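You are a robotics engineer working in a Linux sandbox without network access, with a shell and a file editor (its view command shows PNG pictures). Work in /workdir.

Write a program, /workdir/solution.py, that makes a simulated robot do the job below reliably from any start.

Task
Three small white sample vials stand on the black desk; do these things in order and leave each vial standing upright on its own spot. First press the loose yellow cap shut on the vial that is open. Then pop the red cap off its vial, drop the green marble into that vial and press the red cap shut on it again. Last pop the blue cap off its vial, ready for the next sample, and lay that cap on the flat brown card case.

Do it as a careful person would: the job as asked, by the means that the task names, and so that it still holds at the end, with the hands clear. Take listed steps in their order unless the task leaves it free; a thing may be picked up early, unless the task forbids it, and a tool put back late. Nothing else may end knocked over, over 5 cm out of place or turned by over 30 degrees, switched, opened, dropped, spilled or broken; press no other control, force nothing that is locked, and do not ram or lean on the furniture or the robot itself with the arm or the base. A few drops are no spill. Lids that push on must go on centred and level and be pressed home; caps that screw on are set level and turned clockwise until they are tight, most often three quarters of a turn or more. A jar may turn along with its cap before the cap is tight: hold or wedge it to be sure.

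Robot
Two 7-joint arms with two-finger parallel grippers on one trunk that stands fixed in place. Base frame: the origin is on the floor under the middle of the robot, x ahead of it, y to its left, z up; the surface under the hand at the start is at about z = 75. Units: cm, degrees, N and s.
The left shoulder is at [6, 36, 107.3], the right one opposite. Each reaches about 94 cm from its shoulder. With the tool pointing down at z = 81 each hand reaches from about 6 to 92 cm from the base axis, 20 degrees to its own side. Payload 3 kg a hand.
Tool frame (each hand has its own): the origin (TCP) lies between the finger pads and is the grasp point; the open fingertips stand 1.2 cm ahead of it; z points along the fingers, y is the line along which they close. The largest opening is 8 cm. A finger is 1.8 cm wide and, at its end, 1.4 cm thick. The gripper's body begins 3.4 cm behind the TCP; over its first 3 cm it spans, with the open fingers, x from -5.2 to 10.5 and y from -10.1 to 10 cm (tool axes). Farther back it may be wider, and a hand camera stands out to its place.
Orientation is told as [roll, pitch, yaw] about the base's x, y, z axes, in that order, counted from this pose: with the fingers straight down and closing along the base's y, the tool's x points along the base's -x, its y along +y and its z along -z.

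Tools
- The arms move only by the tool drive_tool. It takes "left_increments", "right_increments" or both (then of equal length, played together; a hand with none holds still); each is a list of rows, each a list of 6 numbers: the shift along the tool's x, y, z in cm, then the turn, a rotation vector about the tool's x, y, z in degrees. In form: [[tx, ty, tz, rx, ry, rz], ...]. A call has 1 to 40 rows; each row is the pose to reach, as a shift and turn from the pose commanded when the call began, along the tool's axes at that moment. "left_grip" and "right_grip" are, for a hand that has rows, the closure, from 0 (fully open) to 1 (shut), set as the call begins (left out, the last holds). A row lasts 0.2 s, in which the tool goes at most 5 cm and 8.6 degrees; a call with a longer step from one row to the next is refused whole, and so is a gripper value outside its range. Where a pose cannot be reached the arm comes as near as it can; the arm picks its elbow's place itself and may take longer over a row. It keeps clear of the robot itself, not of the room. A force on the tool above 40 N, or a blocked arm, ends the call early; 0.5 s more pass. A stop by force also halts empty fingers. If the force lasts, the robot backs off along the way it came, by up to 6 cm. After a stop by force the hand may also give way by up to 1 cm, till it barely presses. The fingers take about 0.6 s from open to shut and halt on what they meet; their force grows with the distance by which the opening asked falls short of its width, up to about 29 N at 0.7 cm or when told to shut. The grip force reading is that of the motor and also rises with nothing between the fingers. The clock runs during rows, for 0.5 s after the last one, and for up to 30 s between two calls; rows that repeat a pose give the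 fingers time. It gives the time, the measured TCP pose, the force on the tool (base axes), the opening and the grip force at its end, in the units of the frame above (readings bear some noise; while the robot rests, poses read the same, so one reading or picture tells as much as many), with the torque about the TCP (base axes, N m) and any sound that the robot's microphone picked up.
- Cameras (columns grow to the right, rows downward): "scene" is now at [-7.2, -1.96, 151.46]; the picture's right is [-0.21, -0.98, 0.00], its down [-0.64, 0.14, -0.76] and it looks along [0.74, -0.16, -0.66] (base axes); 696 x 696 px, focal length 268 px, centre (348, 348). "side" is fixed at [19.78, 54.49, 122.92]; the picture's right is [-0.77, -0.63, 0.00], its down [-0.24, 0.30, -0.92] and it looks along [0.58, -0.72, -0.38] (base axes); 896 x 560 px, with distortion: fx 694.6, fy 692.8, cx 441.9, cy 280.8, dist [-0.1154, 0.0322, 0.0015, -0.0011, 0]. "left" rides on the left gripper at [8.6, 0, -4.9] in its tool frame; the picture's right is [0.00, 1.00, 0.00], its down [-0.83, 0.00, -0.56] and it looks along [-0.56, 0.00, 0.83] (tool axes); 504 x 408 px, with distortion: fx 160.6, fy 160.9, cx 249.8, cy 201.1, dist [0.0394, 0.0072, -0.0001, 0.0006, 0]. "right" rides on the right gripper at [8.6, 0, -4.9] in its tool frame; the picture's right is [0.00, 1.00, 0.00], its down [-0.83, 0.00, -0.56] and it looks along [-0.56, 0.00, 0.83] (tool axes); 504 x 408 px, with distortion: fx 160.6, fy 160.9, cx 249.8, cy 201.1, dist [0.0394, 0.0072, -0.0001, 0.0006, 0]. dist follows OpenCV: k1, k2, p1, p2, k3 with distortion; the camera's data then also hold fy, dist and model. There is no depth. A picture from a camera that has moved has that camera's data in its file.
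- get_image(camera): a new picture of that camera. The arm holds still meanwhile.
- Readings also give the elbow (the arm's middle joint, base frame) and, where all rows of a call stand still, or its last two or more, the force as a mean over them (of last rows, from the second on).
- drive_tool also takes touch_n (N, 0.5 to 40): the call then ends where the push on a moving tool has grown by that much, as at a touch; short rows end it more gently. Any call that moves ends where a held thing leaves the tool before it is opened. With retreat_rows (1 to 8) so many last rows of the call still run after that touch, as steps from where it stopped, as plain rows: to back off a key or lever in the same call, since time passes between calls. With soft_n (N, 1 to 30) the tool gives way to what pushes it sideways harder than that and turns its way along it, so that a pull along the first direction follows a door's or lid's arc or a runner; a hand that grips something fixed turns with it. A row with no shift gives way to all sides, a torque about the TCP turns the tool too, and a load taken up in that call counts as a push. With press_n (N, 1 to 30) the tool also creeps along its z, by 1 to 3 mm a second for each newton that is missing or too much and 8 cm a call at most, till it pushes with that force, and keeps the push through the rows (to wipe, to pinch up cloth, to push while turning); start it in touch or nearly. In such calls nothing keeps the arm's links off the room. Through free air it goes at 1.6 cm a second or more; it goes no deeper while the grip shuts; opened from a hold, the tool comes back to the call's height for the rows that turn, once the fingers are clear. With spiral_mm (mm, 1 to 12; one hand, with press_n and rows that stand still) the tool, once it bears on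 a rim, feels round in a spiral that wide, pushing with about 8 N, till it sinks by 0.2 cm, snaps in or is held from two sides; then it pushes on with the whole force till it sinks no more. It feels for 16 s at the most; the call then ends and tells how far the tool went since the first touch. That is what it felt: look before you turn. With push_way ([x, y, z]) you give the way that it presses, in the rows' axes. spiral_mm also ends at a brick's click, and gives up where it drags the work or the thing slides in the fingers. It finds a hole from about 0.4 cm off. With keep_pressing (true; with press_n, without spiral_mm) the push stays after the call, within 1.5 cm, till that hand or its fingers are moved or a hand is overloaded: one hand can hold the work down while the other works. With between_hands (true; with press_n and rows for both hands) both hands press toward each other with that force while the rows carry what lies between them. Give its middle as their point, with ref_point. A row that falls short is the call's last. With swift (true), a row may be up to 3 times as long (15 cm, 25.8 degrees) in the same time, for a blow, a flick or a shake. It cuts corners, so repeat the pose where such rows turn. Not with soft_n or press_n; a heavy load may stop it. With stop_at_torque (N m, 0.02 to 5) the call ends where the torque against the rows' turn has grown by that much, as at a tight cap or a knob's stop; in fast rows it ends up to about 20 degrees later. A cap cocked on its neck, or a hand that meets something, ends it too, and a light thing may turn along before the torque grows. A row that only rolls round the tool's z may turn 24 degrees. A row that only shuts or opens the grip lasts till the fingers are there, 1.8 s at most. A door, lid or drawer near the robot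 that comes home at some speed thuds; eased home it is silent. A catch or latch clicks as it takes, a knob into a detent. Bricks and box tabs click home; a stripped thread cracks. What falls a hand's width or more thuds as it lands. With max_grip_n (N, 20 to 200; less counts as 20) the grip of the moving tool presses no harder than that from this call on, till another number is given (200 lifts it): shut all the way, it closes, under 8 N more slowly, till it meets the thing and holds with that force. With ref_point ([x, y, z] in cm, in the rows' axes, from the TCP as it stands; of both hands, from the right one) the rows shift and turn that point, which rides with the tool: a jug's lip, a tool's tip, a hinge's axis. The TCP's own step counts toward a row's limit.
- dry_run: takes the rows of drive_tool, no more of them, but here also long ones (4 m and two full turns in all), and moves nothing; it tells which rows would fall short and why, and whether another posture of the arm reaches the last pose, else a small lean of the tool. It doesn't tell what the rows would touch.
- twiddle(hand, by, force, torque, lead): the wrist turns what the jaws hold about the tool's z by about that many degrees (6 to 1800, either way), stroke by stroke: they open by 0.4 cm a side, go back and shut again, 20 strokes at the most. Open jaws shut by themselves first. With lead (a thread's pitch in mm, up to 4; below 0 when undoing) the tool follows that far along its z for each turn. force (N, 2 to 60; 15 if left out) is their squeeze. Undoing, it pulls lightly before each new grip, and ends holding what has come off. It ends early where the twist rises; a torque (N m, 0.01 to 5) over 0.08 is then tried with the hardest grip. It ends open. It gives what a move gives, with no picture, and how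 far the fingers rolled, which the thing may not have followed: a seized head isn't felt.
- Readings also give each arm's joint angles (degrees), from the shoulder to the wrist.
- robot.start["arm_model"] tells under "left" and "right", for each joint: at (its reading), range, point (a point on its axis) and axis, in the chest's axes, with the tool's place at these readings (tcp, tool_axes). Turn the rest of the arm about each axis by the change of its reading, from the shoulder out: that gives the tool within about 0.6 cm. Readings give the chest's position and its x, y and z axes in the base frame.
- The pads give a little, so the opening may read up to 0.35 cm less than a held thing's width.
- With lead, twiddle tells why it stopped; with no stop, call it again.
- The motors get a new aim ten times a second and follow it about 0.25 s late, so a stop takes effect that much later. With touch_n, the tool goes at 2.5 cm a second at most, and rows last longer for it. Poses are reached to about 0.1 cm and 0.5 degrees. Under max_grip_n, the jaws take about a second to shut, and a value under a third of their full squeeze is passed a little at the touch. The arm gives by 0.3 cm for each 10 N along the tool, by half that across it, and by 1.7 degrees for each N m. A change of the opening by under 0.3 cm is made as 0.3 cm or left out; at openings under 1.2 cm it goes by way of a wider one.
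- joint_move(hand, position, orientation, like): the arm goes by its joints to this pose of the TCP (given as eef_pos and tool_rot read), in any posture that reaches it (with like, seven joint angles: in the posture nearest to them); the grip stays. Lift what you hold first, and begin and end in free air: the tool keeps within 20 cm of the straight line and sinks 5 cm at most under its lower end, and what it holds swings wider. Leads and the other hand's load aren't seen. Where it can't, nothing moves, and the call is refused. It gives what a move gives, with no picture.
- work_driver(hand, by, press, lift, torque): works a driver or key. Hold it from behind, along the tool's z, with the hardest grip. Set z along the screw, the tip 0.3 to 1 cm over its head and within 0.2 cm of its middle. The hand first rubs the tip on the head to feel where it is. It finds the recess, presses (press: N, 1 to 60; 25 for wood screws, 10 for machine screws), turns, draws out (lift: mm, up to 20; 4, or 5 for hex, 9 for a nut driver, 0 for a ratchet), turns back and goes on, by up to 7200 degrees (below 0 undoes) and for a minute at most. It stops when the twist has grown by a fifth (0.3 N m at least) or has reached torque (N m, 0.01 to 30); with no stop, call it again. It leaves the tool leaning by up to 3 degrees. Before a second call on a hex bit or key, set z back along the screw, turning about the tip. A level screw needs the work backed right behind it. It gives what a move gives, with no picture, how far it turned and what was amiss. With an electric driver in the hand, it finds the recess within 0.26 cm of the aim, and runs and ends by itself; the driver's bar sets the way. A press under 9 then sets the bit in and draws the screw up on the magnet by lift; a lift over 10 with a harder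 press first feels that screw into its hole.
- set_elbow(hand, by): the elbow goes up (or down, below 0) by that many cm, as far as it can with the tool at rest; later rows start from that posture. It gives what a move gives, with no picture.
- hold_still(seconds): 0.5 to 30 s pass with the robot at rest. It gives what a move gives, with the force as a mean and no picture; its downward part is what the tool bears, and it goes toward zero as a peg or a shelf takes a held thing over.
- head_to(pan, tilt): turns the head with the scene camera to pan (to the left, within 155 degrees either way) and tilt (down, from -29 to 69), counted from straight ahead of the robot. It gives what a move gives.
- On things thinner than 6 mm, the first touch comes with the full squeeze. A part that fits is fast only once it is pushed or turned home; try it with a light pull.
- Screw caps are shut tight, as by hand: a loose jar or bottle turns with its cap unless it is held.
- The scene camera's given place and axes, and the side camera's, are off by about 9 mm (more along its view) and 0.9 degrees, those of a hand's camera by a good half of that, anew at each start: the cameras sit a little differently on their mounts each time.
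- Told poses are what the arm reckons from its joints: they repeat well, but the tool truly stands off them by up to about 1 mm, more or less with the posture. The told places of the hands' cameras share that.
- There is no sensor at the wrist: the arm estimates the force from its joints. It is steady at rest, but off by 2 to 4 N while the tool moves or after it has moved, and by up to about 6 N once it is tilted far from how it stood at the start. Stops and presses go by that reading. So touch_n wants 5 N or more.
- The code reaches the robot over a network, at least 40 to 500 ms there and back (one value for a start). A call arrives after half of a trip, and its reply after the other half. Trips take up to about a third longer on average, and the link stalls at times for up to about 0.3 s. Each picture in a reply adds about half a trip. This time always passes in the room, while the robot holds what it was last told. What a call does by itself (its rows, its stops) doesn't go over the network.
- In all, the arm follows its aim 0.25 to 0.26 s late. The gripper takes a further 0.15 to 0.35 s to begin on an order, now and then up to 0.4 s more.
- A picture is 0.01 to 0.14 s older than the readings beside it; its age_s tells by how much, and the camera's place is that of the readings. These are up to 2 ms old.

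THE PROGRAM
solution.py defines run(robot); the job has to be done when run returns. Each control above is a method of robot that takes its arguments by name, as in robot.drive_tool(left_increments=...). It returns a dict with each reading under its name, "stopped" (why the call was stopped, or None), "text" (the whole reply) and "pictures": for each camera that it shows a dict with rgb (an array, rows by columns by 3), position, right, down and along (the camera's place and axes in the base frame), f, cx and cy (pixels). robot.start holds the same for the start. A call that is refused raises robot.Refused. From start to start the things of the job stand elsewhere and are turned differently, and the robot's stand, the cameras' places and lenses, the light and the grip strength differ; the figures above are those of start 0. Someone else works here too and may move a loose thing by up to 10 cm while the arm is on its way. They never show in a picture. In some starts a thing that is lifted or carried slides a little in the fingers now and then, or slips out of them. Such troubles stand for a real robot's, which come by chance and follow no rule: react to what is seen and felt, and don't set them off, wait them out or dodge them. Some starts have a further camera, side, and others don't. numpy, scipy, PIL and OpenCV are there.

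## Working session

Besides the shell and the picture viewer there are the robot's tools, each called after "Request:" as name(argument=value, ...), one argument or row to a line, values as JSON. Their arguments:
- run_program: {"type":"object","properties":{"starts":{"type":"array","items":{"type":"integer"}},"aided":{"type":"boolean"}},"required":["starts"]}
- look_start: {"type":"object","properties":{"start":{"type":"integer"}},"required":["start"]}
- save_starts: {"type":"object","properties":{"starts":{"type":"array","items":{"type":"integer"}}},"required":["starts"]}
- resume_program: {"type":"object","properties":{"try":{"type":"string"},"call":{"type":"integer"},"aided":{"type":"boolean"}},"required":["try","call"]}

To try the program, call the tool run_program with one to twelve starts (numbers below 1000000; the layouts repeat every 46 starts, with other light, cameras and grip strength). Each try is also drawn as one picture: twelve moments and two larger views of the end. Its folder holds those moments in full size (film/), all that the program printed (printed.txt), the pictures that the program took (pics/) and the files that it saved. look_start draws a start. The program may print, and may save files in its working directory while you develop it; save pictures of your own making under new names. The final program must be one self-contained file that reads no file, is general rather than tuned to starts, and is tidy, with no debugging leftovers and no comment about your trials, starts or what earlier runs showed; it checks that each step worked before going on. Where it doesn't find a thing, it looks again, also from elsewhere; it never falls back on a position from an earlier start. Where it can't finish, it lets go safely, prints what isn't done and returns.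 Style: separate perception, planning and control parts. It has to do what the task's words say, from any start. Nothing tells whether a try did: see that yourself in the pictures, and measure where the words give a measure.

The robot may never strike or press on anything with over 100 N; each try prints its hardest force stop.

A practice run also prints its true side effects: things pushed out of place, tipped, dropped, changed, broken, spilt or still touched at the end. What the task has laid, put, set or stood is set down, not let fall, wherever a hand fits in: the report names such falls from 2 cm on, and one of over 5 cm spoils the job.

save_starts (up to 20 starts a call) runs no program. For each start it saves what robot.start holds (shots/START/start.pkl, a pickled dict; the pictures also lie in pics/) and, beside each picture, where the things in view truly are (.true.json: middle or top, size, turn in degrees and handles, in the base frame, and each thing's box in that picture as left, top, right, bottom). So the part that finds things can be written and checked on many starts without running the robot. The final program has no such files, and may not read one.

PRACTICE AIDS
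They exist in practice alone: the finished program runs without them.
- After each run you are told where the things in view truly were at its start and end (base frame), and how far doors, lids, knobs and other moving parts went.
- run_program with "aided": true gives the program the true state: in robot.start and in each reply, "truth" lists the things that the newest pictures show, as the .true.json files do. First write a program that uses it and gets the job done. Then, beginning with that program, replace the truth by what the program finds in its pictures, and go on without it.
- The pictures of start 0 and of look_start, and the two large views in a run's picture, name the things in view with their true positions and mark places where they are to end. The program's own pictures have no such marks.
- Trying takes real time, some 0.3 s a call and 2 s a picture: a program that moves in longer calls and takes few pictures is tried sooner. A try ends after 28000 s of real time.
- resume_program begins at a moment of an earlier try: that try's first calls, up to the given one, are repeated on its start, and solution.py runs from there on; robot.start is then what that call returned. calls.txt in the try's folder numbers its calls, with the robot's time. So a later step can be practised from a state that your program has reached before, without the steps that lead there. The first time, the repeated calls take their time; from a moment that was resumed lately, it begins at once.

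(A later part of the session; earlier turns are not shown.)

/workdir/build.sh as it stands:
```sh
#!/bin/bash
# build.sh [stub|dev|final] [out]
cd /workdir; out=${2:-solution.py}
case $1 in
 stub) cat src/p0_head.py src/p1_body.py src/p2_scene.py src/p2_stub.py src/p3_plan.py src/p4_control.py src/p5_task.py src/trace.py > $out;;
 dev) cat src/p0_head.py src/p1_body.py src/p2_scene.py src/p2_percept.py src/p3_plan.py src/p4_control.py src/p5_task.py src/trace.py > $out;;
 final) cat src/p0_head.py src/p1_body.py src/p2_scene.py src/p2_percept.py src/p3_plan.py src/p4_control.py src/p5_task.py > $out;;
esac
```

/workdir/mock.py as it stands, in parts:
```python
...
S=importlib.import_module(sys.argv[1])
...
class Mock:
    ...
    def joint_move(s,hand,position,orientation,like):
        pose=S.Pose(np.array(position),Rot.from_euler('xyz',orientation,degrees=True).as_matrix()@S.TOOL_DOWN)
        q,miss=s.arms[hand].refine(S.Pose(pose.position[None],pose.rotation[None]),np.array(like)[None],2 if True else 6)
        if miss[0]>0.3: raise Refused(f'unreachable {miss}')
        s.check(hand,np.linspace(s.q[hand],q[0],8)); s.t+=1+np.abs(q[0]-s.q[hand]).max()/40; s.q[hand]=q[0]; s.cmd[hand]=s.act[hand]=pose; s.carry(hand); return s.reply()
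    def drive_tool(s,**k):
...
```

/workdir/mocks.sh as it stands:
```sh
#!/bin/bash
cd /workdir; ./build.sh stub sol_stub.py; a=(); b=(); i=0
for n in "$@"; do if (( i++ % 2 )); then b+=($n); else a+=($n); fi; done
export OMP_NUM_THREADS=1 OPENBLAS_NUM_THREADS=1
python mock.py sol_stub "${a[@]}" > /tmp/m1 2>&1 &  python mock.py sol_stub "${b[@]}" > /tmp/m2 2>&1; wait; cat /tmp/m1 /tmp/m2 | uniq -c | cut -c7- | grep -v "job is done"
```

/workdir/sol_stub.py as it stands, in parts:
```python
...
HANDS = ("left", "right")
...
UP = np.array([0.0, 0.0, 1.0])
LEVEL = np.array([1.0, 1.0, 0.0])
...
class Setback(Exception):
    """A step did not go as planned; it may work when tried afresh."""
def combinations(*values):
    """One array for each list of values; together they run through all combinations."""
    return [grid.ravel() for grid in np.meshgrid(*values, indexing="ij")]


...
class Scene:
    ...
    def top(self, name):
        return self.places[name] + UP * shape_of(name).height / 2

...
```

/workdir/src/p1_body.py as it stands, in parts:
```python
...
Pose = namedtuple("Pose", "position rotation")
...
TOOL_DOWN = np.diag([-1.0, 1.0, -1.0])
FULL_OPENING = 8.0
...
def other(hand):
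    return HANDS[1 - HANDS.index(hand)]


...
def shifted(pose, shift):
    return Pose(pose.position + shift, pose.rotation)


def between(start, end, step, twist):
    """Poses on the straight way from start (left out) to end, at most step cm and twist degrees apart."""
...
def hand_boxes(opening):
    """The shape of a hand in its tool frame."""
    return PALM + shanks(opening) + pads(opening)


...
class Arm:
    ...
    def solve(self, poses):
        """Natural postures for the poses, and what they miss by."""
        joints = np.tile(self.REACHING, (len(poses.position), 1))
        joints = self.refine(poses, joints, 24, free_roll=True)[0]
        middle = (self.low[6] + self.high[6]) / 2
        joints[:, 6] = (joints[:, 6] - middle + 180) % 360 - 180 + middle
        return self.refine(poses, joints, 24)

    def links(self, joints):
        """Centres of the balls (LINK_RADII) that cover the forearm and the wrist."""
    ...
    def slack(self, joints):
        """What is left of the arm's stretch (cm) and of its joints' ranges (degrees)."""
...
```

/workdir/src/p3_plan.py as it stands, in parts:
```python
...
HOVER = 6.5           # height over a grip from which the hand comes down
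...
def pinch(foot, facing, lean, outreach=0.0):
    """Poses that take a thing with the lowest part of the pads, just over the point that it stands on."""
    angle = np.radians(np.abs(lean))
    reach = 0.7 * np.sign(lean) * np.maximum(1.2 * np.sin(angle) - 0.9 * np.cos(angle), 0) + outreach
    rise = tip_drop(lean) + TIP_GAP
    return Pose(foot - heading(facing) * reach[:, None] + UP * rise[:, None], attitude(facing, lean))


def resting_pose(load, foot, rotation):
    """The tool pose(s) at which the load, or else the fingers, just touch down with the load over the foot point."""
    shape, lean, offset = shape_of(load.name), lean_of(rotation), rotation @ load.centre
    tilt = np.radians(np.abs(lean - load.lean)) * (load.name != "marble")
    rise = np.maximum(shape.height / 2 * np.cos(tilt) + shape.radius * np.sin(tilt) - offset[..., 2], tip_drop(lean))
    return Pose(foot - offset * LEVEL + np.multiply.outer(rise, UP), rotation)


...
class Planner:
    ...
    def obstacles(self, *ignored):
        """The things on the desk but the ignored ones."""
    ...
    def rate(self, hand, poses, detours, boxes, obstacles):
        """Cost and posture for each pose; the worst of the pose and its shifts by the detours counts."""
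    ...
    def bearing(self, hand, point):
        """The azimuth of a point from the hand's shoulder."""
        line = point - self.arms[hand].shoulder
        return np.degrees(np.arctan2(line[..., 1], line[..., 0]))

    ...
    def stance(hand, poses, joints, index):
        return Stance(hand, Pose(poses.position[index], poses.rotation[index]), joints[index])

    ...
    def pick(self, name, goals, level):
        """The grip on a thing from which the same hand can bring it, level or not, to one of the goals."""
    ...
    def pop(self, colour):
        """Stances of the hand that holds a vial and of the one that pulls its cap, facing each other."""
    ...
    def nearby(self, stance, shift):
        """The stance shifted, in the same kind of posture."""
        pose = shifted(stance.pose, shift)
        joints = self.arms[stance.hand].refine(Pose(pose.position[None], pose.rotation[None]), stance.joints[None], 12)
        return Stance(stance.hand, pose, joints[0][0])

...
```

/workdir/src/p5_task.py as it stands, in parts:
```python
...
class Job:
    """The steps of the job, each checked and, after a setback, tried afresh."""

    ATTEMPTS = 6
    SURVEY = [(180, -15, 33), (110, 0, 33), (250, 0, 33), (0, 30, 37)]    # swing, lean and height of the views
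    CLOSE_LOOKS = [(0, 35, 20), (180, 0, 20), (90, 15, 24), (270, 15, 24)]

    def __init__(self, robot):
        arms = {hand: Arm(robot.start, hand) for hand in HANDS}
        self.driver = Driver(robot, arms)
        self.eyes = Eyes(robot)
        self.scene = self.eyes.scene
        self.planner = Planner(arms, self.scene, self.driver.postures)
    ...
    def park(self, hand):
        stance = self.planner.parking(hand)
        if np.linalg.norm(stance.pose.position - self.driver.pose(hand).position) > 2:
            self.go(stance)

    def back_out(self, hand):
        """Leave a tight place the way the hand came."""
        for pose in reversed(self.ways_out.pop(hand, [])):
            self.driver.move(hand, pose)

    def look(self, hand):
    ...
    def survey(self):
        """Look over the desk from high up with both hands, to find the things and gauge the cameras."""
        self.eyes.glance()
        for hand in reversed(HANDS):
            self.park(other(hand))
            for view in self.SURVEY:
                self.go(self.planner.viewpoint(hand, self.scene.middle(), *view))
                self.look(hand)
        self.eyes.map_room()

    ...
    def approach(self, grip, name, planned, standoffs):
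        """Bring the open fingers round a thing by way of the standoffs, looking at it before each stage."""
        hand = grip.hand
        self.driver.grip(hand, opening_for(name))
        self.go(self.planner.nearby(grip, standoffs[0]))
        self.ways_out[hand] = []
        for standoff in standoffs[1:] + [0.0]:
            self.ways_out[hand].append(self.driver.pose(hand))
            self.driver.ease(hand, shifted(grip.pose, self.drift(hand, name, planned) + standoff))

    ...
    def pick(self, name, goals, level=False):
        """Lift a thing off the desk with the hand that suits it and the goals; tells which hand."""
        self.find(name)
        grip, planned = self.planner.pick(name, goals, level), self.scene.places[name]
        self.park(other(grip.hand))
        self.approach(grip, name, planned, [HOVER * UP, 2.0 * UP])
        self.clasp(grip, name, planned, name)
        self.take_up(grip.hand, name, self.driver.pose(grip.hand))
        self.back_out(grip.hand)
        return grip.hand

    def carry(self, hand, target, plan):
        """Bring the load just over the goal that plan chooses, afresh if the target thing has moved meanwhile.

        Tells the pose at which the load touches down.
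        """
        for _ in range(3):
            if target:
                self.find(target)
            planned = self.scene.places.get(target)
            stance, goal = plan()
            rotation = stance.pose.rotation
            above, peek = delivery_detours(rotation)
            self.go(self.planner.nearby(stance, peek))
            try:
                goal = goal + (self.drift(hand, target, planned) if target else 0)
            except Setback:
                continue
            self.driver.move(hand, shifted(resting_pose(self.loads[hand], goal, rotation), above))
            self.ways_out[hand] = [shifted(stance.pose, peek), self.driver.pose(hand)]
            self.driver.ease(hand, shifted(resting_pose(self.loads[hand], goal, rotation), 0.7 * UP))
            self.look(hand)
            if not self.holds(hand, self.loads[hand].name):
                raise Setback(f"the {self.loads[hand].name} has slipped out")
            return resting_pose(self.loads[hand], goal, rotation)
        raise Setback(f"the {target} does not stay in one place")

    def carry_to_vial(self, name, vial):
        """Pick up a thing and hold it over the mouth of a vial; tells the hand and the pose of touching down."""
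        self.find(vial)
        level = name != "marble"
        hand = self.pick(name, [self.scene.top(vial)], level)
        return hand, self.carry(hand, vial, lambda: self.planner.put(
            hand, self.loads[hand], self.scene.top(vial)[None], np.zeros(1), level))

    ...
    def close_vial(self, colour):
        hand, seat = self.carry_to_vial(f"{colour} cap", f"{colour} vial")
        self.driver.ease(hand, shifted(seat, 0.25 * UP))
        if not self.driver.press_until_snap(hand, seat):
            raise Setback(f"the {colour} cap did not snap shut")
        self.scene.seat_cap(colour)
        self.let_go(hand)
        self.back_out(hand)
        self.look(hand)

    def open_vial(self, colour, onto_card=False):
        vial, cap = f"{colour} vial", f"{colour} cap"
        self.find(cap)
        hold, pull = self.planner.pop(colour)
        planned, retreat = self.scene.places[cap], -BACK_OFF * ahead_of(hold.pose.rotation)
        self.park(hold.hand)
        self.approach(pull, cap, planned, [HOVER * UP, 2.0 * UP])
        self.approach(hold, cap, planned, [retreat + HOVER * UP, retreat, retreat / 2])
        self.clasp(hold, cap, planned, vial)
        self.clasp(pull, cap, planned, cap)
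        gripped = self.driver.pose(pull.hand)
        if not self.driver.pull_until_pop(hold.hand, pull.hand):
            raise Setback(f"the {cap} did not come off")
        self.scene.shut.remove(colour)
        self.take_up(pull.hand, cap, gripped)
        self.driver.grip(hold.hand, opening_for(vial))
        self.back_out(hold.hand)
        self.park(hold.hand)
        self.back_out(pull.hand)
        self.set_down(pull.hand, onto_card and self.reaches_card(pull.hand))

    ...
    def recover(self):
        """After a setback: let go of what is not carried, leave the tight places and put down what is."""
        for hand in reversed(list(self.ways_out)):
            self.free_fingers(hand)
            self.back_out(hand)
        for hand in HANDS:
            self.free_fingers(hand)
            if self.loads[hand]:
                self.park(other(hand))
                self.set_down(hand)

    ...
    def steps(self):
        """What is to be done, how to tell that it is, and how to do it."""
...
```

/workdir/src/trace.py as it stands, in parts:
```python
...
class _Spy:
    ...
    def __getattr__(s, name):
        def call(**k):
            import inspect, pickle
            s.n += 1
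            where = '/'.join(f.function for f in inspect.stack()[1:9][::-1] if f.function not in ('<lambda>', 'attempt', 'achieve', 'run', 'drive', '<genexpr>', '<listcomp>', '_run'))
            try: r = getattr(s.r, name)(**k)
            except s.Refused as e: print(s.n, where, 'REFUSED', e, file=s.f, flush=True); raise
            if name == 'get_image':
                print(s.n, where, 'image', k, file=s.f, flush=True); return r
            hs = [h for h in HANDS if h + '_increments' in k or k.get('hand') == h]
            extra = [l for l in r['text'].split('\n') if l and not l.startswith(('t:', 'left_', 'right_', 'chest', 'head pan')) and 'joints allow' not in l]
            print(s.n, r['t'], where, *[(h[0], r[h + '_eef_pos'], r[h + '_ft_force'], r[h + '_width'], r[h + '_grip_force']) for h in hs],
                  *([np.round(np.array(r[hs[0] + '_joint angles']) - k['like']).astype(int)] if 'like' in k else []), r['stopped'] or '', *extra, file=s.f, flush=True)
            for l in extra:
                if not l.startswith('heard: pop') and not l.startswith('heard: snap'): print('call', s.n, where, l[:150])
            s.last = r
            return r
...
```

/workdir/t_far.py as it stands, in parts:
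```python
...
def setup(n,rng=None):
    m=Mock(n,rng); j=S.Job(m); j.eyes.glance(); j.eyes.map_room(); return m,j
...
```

```bash
cd /workdir; cat > src/p4_control.py <<'E'
# ======================================================================================
# Control
# ======================================================================================

class Driver:
    """Moves the arms, and keeps the latest readings and the pose that each hand was last told."""

    HOP = np.array([25.0, 25.0, 30.0, 30.0, 45.0, 45.0, 60.0])   # the most that each joint turns in one call
    GUARD = 12.0        # a push of so many N ends a careful move
    MOST_FORCE = 31.0   # a cap is not pressed or pulled on from here

    def __init__(self, robot, arms):
        self.robot, self.arms, self.readings = robot, arms, robot.start
        self.postures, self.aims = {}, {}
        self.note(robot.start, {hand: self.pose(hand) for hand in HANDS})

    def note(self, readings, aims):
        self.readings = readings
        self.postures.update({hand: np.array(readings[f"{hand}_joint angles"]) for hand in HANDS})
        self.aims.update({hand: self.pose(hand) for hand in aims} if readings["stopped"] else aims)
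        if readings["stopped"]:
            raise Setback(f"a move was cut short ({readings['stopped']})")

    def pose(self, hand):
        rotation = Rotation.from_euler("xyz", self.readings[f"{hand}_tool_rot"], degrees=True).as_matrix()
        return Pose(np.array(self.readings[f"{hand}_eef_pos"]), rotation @ TOOL_DOWN)

    def lag(self, hand):
        """The way from where the hand is to where it was told to be."""
        return self.aims[hand].position - self.pose(hand).position

    def width(self, hand):
        return self.readings[f"{hand}_width"]

    def lifting_force(self, hand):
        return self.readings[f"{hand}_ft_force"][2]

    def heard(self, sound):
        return any(sound in line for line in self.readings["text"].splitlines() if line.startswith("heard"))

    def drive(self, paths, **options):
        """Take one or both hands through their lists of closely spaced poses."""
        for hand, path in paths.items():
            start = self.aims[hand]
            options[f"{hand}_increments"] = [
                np.concatenate([(pose.position - start.position) @ start.rotation,
                                Rotation.from_matrix(start.rotation.T @ pose.rotation).as_rotvec(degrees=True)]).tolist()
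                for pose in path]
        self.note(self.robot.drive_tool(**options), {hand: path[-1] for hand, path in paths.items()})

    def grip(self, hand, opening):
        if abs(opening - self.width(hand)) > 0.25:
            self.drive({hand: [self.aims[hand]] * 2}, **{f"{hand}_grip": 1 - opening / FULL_OPENING})

    def move(self, hand, *corners, step=1.5, **options):
        """Go in straight lines through the poses."""
        ends = zip([self.aims[hand], *corners], corners)
        self.drive({hand: [pose for start, end in ends for pose in between(start, end, step, 4.0)]}, **options)

    def ease(self, hand, goal):
        """Go straight to a pose, slowly and ready to stop at a touch."""
        if np.linalg.norm(goal.position - self.aims[hand].position) > 0.05:
            self.move(hand, goal, step=0.45, touch_n=self.GUARD)
        if np.linalg.norm(self.lag(hand)) > 0.4 or "leant on" in self.readings["text"]:
            raise Setback(f"the {hand} arm is hindered")

    def travel(self, goal, postures):
        """Go through free air to a stance, in hops short enough to stay on the planned way."""
        hand, hops = goal.hand, []
        for start, end in zip([self.postures[hand]] + postures, postures):
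            count = int(np.ceil((np.abs(end - start) / self.HOP).max() - 0.05))
            hops += list(np.linspace(start, end, count + 1)[1:])
        stops = [(self.arms[hand].pose(joints), joints) for joints in hops[:-1]] + [(goal.pose, goal.joints)]
        for pose, joints in stops:
            angles = Rotation.from_matrix(pose.rotation @ TOOL_DOWN).as_euler("xyz", degrees=True)
            try:
                readings = self.robot.joint_move(hand=hand, position=pose.position.tolist(),
                                                 orientation=angles.tolist(), like=joints.tolist())
            except self.robot.Refused as refusal:
                raise Setback(f"the {hand} arm cannot go there ({refusal})") from refusal
            self.note(readings, {hand: pose})

    def strain(self, steps, sound, play):
        """Shift hands up or down step by step, each on its line, until the sound is heard; then let the force off.

        It ends unheard at the greatest force, or when a hand has gone further than the play. Tells if it was heard.
        """
        starts = {hand: self.aims[hand] for hand in steps}
        idle = {hand: self.lifting_force(hand) for hand in steps}
        for _ in range(24):
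            gone = {hand: self.pose(hand).position - starts[hand].position for hand in steps}
            if any(abs(self.lifting_force(hand) - idle[hand]) > self.MOST_FORCE or abs(gone[hand][2]) > play
                   for hand in steps):
                break
            self.drive({hand: [shifted(self.aims[hand], step * UP - 0.6 * gone[hand] * LEVEL)]
                        for hand, step in steps.items()})
            if self.heard(sound):
                break
        heard = self.heard(sound)
        self.drive({hand: [shifted(start, (self.pose(hand).position - start.position) * UP)] * 2
                    for hand, start in starts.items()})
        return heard

    def press_until_snap(self, hand):
        return self.strain({hand: -0.2}, "snap", play=0.9)

    def pull_until_pop(self, holder, puller):
        """Draw the cap up while the holder keeps the vial down on the desk."""
        return self.strain({holder: -0.16, puller: 0.16}, "pop", play=1.0)


E
python - <<'E'
s=open('/workdir/src/p5_task.py').read()
s=s.replace("self.driver.pose(hand)","self.driver.aims[hand]").replace("self.driver.pose(grip.hand)","self.driver.aims[grip.hand]").replace("self.driver.pose(pull.hand)","self.driver.aims[pull.hand]")
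s=s.replace('''        for pose in reversed(self.ways_out.pop(hand, [])):
            self.driver.move(hand, pose)
''','''        if hand in self.ways_out:
            self.driver.move(hand, *reversed(self.ways_out.pop(hand)))
''')
s=s.replace("self.driver.press_until_snap(hand, seat)","self.driver.press_until_snap(hand)").replace("shifted(seat, 0.25 * UP)","shifted(seat, 0.2 * UP)")
s=s.replace("SURVEY = [(180, -15, 33), (110, 0, 33), (250, 0, 33), (0, 30, 37)]","SURVEY = [(110, 0, 33), (180, -15, 33), (260, 0, 33), (0, 30, 37)]")
s=s.replace('''        for hand in reversed(HANDS):
            self.park(other(hand))
            for view''','''        for hand in HANDS:
            self.park(other(hand))
            for view''')
s=s.replace('''            self.ways_out[hand].append(self.driver.aims[hand])
            self.driver.ease''','''            self.ways_out[hand].append(self.driver.aims[hand])
            self.driver.ease''')
s=s.replace('''        self.ways_out[hand] = []
        for standoff''','''        self.ways_out[hand] = []
        for standoff''')
s=s.replace('''            self.driver.move(hand, shifted(resting_pose(self.loads[hand], goal, rotation), above))
            self.ways_out[hand] = [shifted(stance.pose, peek), self.driver.aims[hand]]
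            self.driver.ease(hand, shifted(resting_pose(self.loads[hand], goal, rotation), 0.7 * UP))
''','''            down = resting_pose(self.loads[hand], goal, rotation)
            self.ways_out[hand] = [shifted(down, peek), shifted(down, above)]
            self.driver.move(hand, shifted(down, above), shifted(down, 0.8 * UP), step=1.0)
''')
s=s.replace('''        self.ways_out[hand] = []
        for standoff in standoffs[1:] + [0.0]:
            self.ways_out[hand].append(self.driver.aims[hand])
''','''        for standoff in standoffs[1:] + [0.0]:
            self.ways_out.setdefault(hand, []).append(self.driver.aims[hand])
''')
s=s.replace("[retreat + HOVER * UP, retreat, retreat / 2])","[retreat + HOVER * UP, retreat])")
open('/workdir/src/p5_task.py','w').write(s)
s=open('/workdir/src/trace.py').read()
s=s.replace("            extra = [l","            if name == 'drive_tool' and len(hs) == 1: k['like'] = 0\n            extra = [l")
open('/workdir/src/trace.py','w').write(s)
E
./mocks.sh 0 13; ./build.sh stub
```

```text
1 --- 0 marble [89.2 16.4 75.8] card [86.1 -0.8 75.6]
1 pick r(-44,24); put r(-78,24); pop l(-80,58) r(85,64); put r(72,33); pick l(29,46); put l(45,46); pick l(-17,12); put l(-3,12); pop l(-45,58) r(120,64); put r(-18,51); put r(-18,51)
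1 calls 219 robot time 283.6 cpu 15
1     {'tablet': (3.2, 'r', 'close_vial', np.float64(63.4)), 'helmet': (1.8, 'l', 'open_vial', np.float64(123.5)), 'monitor': (2.9, 'r', 'open_vial/set_down/go', np.float64(261.1))} []
1 --- 13 marble [88.  -0.9 75.8] card [75.9 -2.8 75.6]
1 pick r(-106,24); put r(-103,24); pop l(-85,58) r(85,64); put r(-92,33); pick r(17,40); put r(24,33); pick r(-104,24); put r(99,24); pop l(-45,58) r(120,64); put r(28,46); put r(28,46)
1 calls 213 robot time 274.4 cpu 16
1     {'tablet': (-0.8, 'r', 'drop_marble', np.float64(154.0)), 'helmet': (1.1, 'l', 'open_vial', np.float64(100.0)), 'monitor': (2.9, 'r', 'open_vial/set_down/go', np.float64(252.8))} []
```

```bash
cd /workdir; grep -E "drop_marble" $(ls -td /tmp/mock*/ | head -2 | while read d; do grep -l "87\.\(6\|5\|4\)" $d/trace.txt; done | head -1) | sed -e 's/carry_to_vial/ctv/; s/[()]//g' | cut -c1-190 | sed -n 6,24p; cat > t13.py <<'E'
from t_far import *
m,j=setup(13); P=j.planner; sc=j.scene; sc.places.pop('red cap'); sc.places['yellow cap']=sc.places['yellow vial']+[0,0,2.45]
st=P.pick('marble',[sc.top('red vial')],False); a=P.arms[st.hand]
for dz in(0,1,2,4,6.5):
    q=P.nearby(st,[0,0,dz]).joints; L=a.links(q[None])[0]
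    print(dz,q.round(),a.slack(q[None]),(srch.sdf(m.big[:2],L)-a.LINK_RADII).round(1),(S.cdist(L,sc.tall).min(1)-a.LINK_RADII-1.5).min())
E
python t13.py
```

```text
112 drop_marble/ctv/pick/approach/drift/look/look image {'camera': 'right'}
113 151.2 drop_marble/ctv/pick/approach/ease/move 'r', [87.66, -1.01, 78.54], [0, 0, 0], 3.5999999999999996, 0 [  24   82   -2   42   -9   16 -165] 
114 drop_marble/ctv/pick/approach/drift/look/look image {'camera': 'right'}
115 152.9 drop_marble/ctv/pick/approach/ease/move 'r', [87.66, -1.01, 76.54], [0, 0, 0], 3.5999999999999996, 0 [  23   89   -1   32  -10   19 -165] 
116 drop_marble/ctv/pick/clasp/drift/look/look image {'camera': 'right'}
117 154.0 drop_marble/ctv/pick/clasp/grip 'r', [87.66, -1.01, 76.54], [0, 0, 0], 1.4500000000000002, 0 [  23   89   -1   32  -10   19 -165] 
118 154.9 drop_marble/ctv/pick/back_out/move 'r', [87.66, -1.01, 79.04], [0, 0, 0], 1.4500000000000002, 0 [  23   81   -1   43  -11   16 -164] 
119 156.3 drop_marble/ctv/carry/go/travel 'r', [86.61, -1.39, 84.12], [0, 0, 0], 1.4500000000000002, 0 [0 0 0 0 0 0 0] 
120 157.8 drop_marble/ctv/carry/go/travel 'r', [83.98, -2.58, 89.04], [0, 0, 0], 1.4500000000000002, 0 [0 0 0 0 0 0 0] 
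121 159.2 drop_marble/ctv/carry/go/travel 'r', [75.92, 3.11, 87.6], [0, 0, 0], 1.4500000000000002, 0 [ 0  0  0  0 -1  0  0] 
122 160.7 drop_marble/ctv/carry/go/travel 'r', [68.06, 4.87, 87.08], [0, 0, 0], 1.4500000000000002, 0 [ 0  0  0  0 -1  0  1] 
123 161.8 drop_marble/ctv/carry/go/travel 'r', [68.06, 4.87, 83.08], [0, 0, 0], 1.4500000000000002, 0 [ 0  0  0  0 -1  0  0] 
124 drop_marble/ctv/carry/drift/look/look image {'camera': 'right'}
125 163.7 drop_marble/ctv/carry/move 'r', [71.26, 6.29, 81.38], [0, 0, 0], 1.4500000000000002, 0 [  47   53  -14   91   19    4 -181] 
126 drop_marble/ctv/carry/look/look image {'camera': 'right'}
127 164.8 drop_marble/ease/move 'r', [71.26, 6.29, 80.68], [0, 0, 0], 1.4500000000000002, 0 [  46   54  -13   91   17    4 -179] 
128 165.7 drop_marble/let_go/grip 'r', [71.26, 6.29, 80.68], [0, 0, 0], 3.5999999999999996, 0 [  45   54  -12   91   15    4 -178] 
129 167.2 drop_marble/back_out/move 'r', [68.06, 4.87, 83.08], [0, 0, 0], 3.5999999999999996, 0 [  46   46  -12  102   10    0 -174] 
130 drop_marble/look/look image {'camera': 'right'}
0 [  25.   89.   -6.   33.   -1.   19. -168.] (array([0.1]), array([10.29])) [12.6 15.9 12.5  5.7  0.   5.5  9.4 19.1 17.  16. ] 0.4924289329186058
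1 [  26.   85.   -7.   39.   -1.   17. -169.] (array([0.38]), array([14.17])) [12.5 15.9 12.8  6.3  0.9  6.5 10.2 19.  17.  15.9] 1.5224871701805691
2 [  26.   82.   -7.   42.   -1.   16. -169.] (array([0.64]), array([16.89])) [12.4 16.  13.   6.7  1.8  7.5 10.9 19.  17.2 15.8] 2.4462161934179667
4 [  27.   78.   -7.   47.   -0.   16. -169.] (array([1.13]), array([21.2])) [12.3 16.  13.4  7.4  3.6  9.3 12.2 19.1 17.6 15.7] 4.205645200658247
6.5 [  27.   73.   -7.   52.   -0.   15. -170.] (array([1.67]), array([25.58])) [12.1 16.1 13.8  8.5  5.8 11.4 13.8 19.5 18.3 15.8] 6.32157287622356
```

```bash
cd /workdir; cat > t13.py <<'E'
from t_far import *
m,j=setup(13); P=j.planner; sc=j.scene; sc.places.pop('red cap'); sc.places['yellow cap']=sc.places['yellow vial']+[0,0,2.45]
h='right'; a=P.arms[h]; foot=sc.places['marble']-[0,0,.8]
sw,l=S.combinations(np.arange(-9,10,3.),[40.,46,51]); G=S.pinch(foot,P.bearing(h,foot)+sw,l,0.3)
q,miss=a.solve(G); ob=P.obstacles('marble'); B=S.hand_boxes(3.6)
c0=P.rate(h,G,[],B,ob)[0]; c1=P.rate(h,G,[S.UP*6.5],B,ob)[0]; L=a.links(q)
for i in range(len(q)): print(sw[i],l[i],q[i].round(),'miss %.2f st %.2f'%(miss[i],a.slack(q)[0][i]),'%.1f %.1f'%(c0[i],c1[i]),(S.cdist(L[i],sc.tall).min(1)-a.LINK_RADII-1.5).min().round(2))
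E
python t13.py
```

```text
-9.0 40.0 [  27.   89.  -11.   32.    0.   20. -164.] miss 0.00 st 0.06 inf inf 0.96
-9.0 46.0 [  31.   88.  -17.   40.    8.    9. -164.] miss 0.00 st 0.45 inf inf 1.86
-9.0 51.0 [  33.   90.  -22.   40.   14.    3. -165.] miss 0.00 st 0.51 inf inf 2.2
-6.0 40.0 [  27.   89.  -10.   33.    4.   19. -171.] miss 0.00 st 0.10 50.4 50.4 0.95
-6.0 46.0 [  30.   88.  -15.   40.   12.    8. -173.] miss 0.00 st 0.44 inf inf 1.73
-6.0 51.0 [  32.   90.  -18.   40.   19.    2. -176.] miss 0.00 st 0.46 inf inf 1.99
-3.0 40.0 [  27.   89.   -9.   33.    8.   19. -178.] miss 0.00 st 0.11 56.2 56.2 0.88
-3.0 46.0 [  29.   88.  -12.   39.   17.    8. -183.] miss 0.00 st 0.42 inf inf 1.61
-3.0 51.0 [  30.   89.  -13.   39.   24.    2. -187.] miss 0.00 st 0.39 inf inf 1.87
0.0 40.0 [  26.   89.   -7.   33.   12.   19. -185.] miss 0.00 st 0.11 71.4 71.4 0.77
0.0 46.0 [  28.   88.   -9.   39.   22.    8. -192.] miss 0.00 st 0.39 inf inf 1.51
0.0 51.0 [  29.   89.   -9.   38.   30.    3. -199.] miss 0.00 st 0.32 inf inf 1.83
3.0 40.0 [  26.   89.   -6.   33.   15.   19. -191.] miss 0.00 st 0.09 110.0 110.0 0.62
3.0 46.0 [  27.   88.   -7.   38.   27.    9. -201.] miss 0.00 st 0.35 inf inf 1.42
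3.0 51.0 [  26.   89.   -2.   38.   27.    2. -206.] miss 0.03 st 0.35 inf inf 0.99
6.0 40.0 [  25.   89.   -5.   31.   19.   20. -198.] miss 0.00 st 0.06 281.2 281.2 0.42
6.0 46.0 [  25.   87.   -2.   38.   25.   10. -206.] miss 0.06 st 0.36 inf inf 0.74
6.0 51.0 [  21.   88.    9.   40.   15.    2. -206.] miss 0.11 st 0.49 inf inf -0.91
9.0 40.0 [  24.   90.   -3.   30.   21.   22. -203.] miss 0.00 st 0.02 inf inf 0.09
9.0 46.0 [  21.   87.    8.   39.   13.    9. -206.] miss 0.27 st 0.42 inf inf -0.83
9.0 51.0 [ 31.  90. -14.  34.  67.  11. 116.] miss 2.73 st 0.14 inf inf 3.37
```

```bash
cd /workdir && ls && wc -l src/*.py && cat build.sh
```

```text
__pycache__
base.py
build.sh
crop.py
devx.py
geo.py
mock.py
mocks.sh
ov.py
pics
runs
sheet.py
shots
sol_stub.py
solution.py
src
srch.py
srch2.py
start0
t13.py
t_body.py
t_far.py
tab.py
v
   39 src/p0_head.py
  193 src/p1_body.py
   50 src/p2_scene.py
   59 src/p2_stub.py
  335 src/p3_plan.py
  111 src/p4_control.py
  285 src/p5_task.py
   41 src/trace.py
 1113 total
#!/bin/bash
# build.sh [stub|dev|final] [out]
cd /workdir; out=${2:-solution.py}
case $1 in
 stub) cat src/p0_head.py src/p1_body.py src/p2_scene.py src/p2_stub.py src/p3_plan.py src/p4_control.py src/p5_task.py src/trace.py > $out;;
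 dev) cat src/p0_head.py src/p1_body.py src/p2_scene.py src/p2_percept.py src/p3_plan.py src/p4_control.py src/p5_task.py src/trace.py > $out;;
 final) cat src/p0_head.py src/p1_body.py src/p2_scene.py src/p2_percept.py src/p3_plan.py src/p4_control.py src/p5_task.py > $out;;
esac
```

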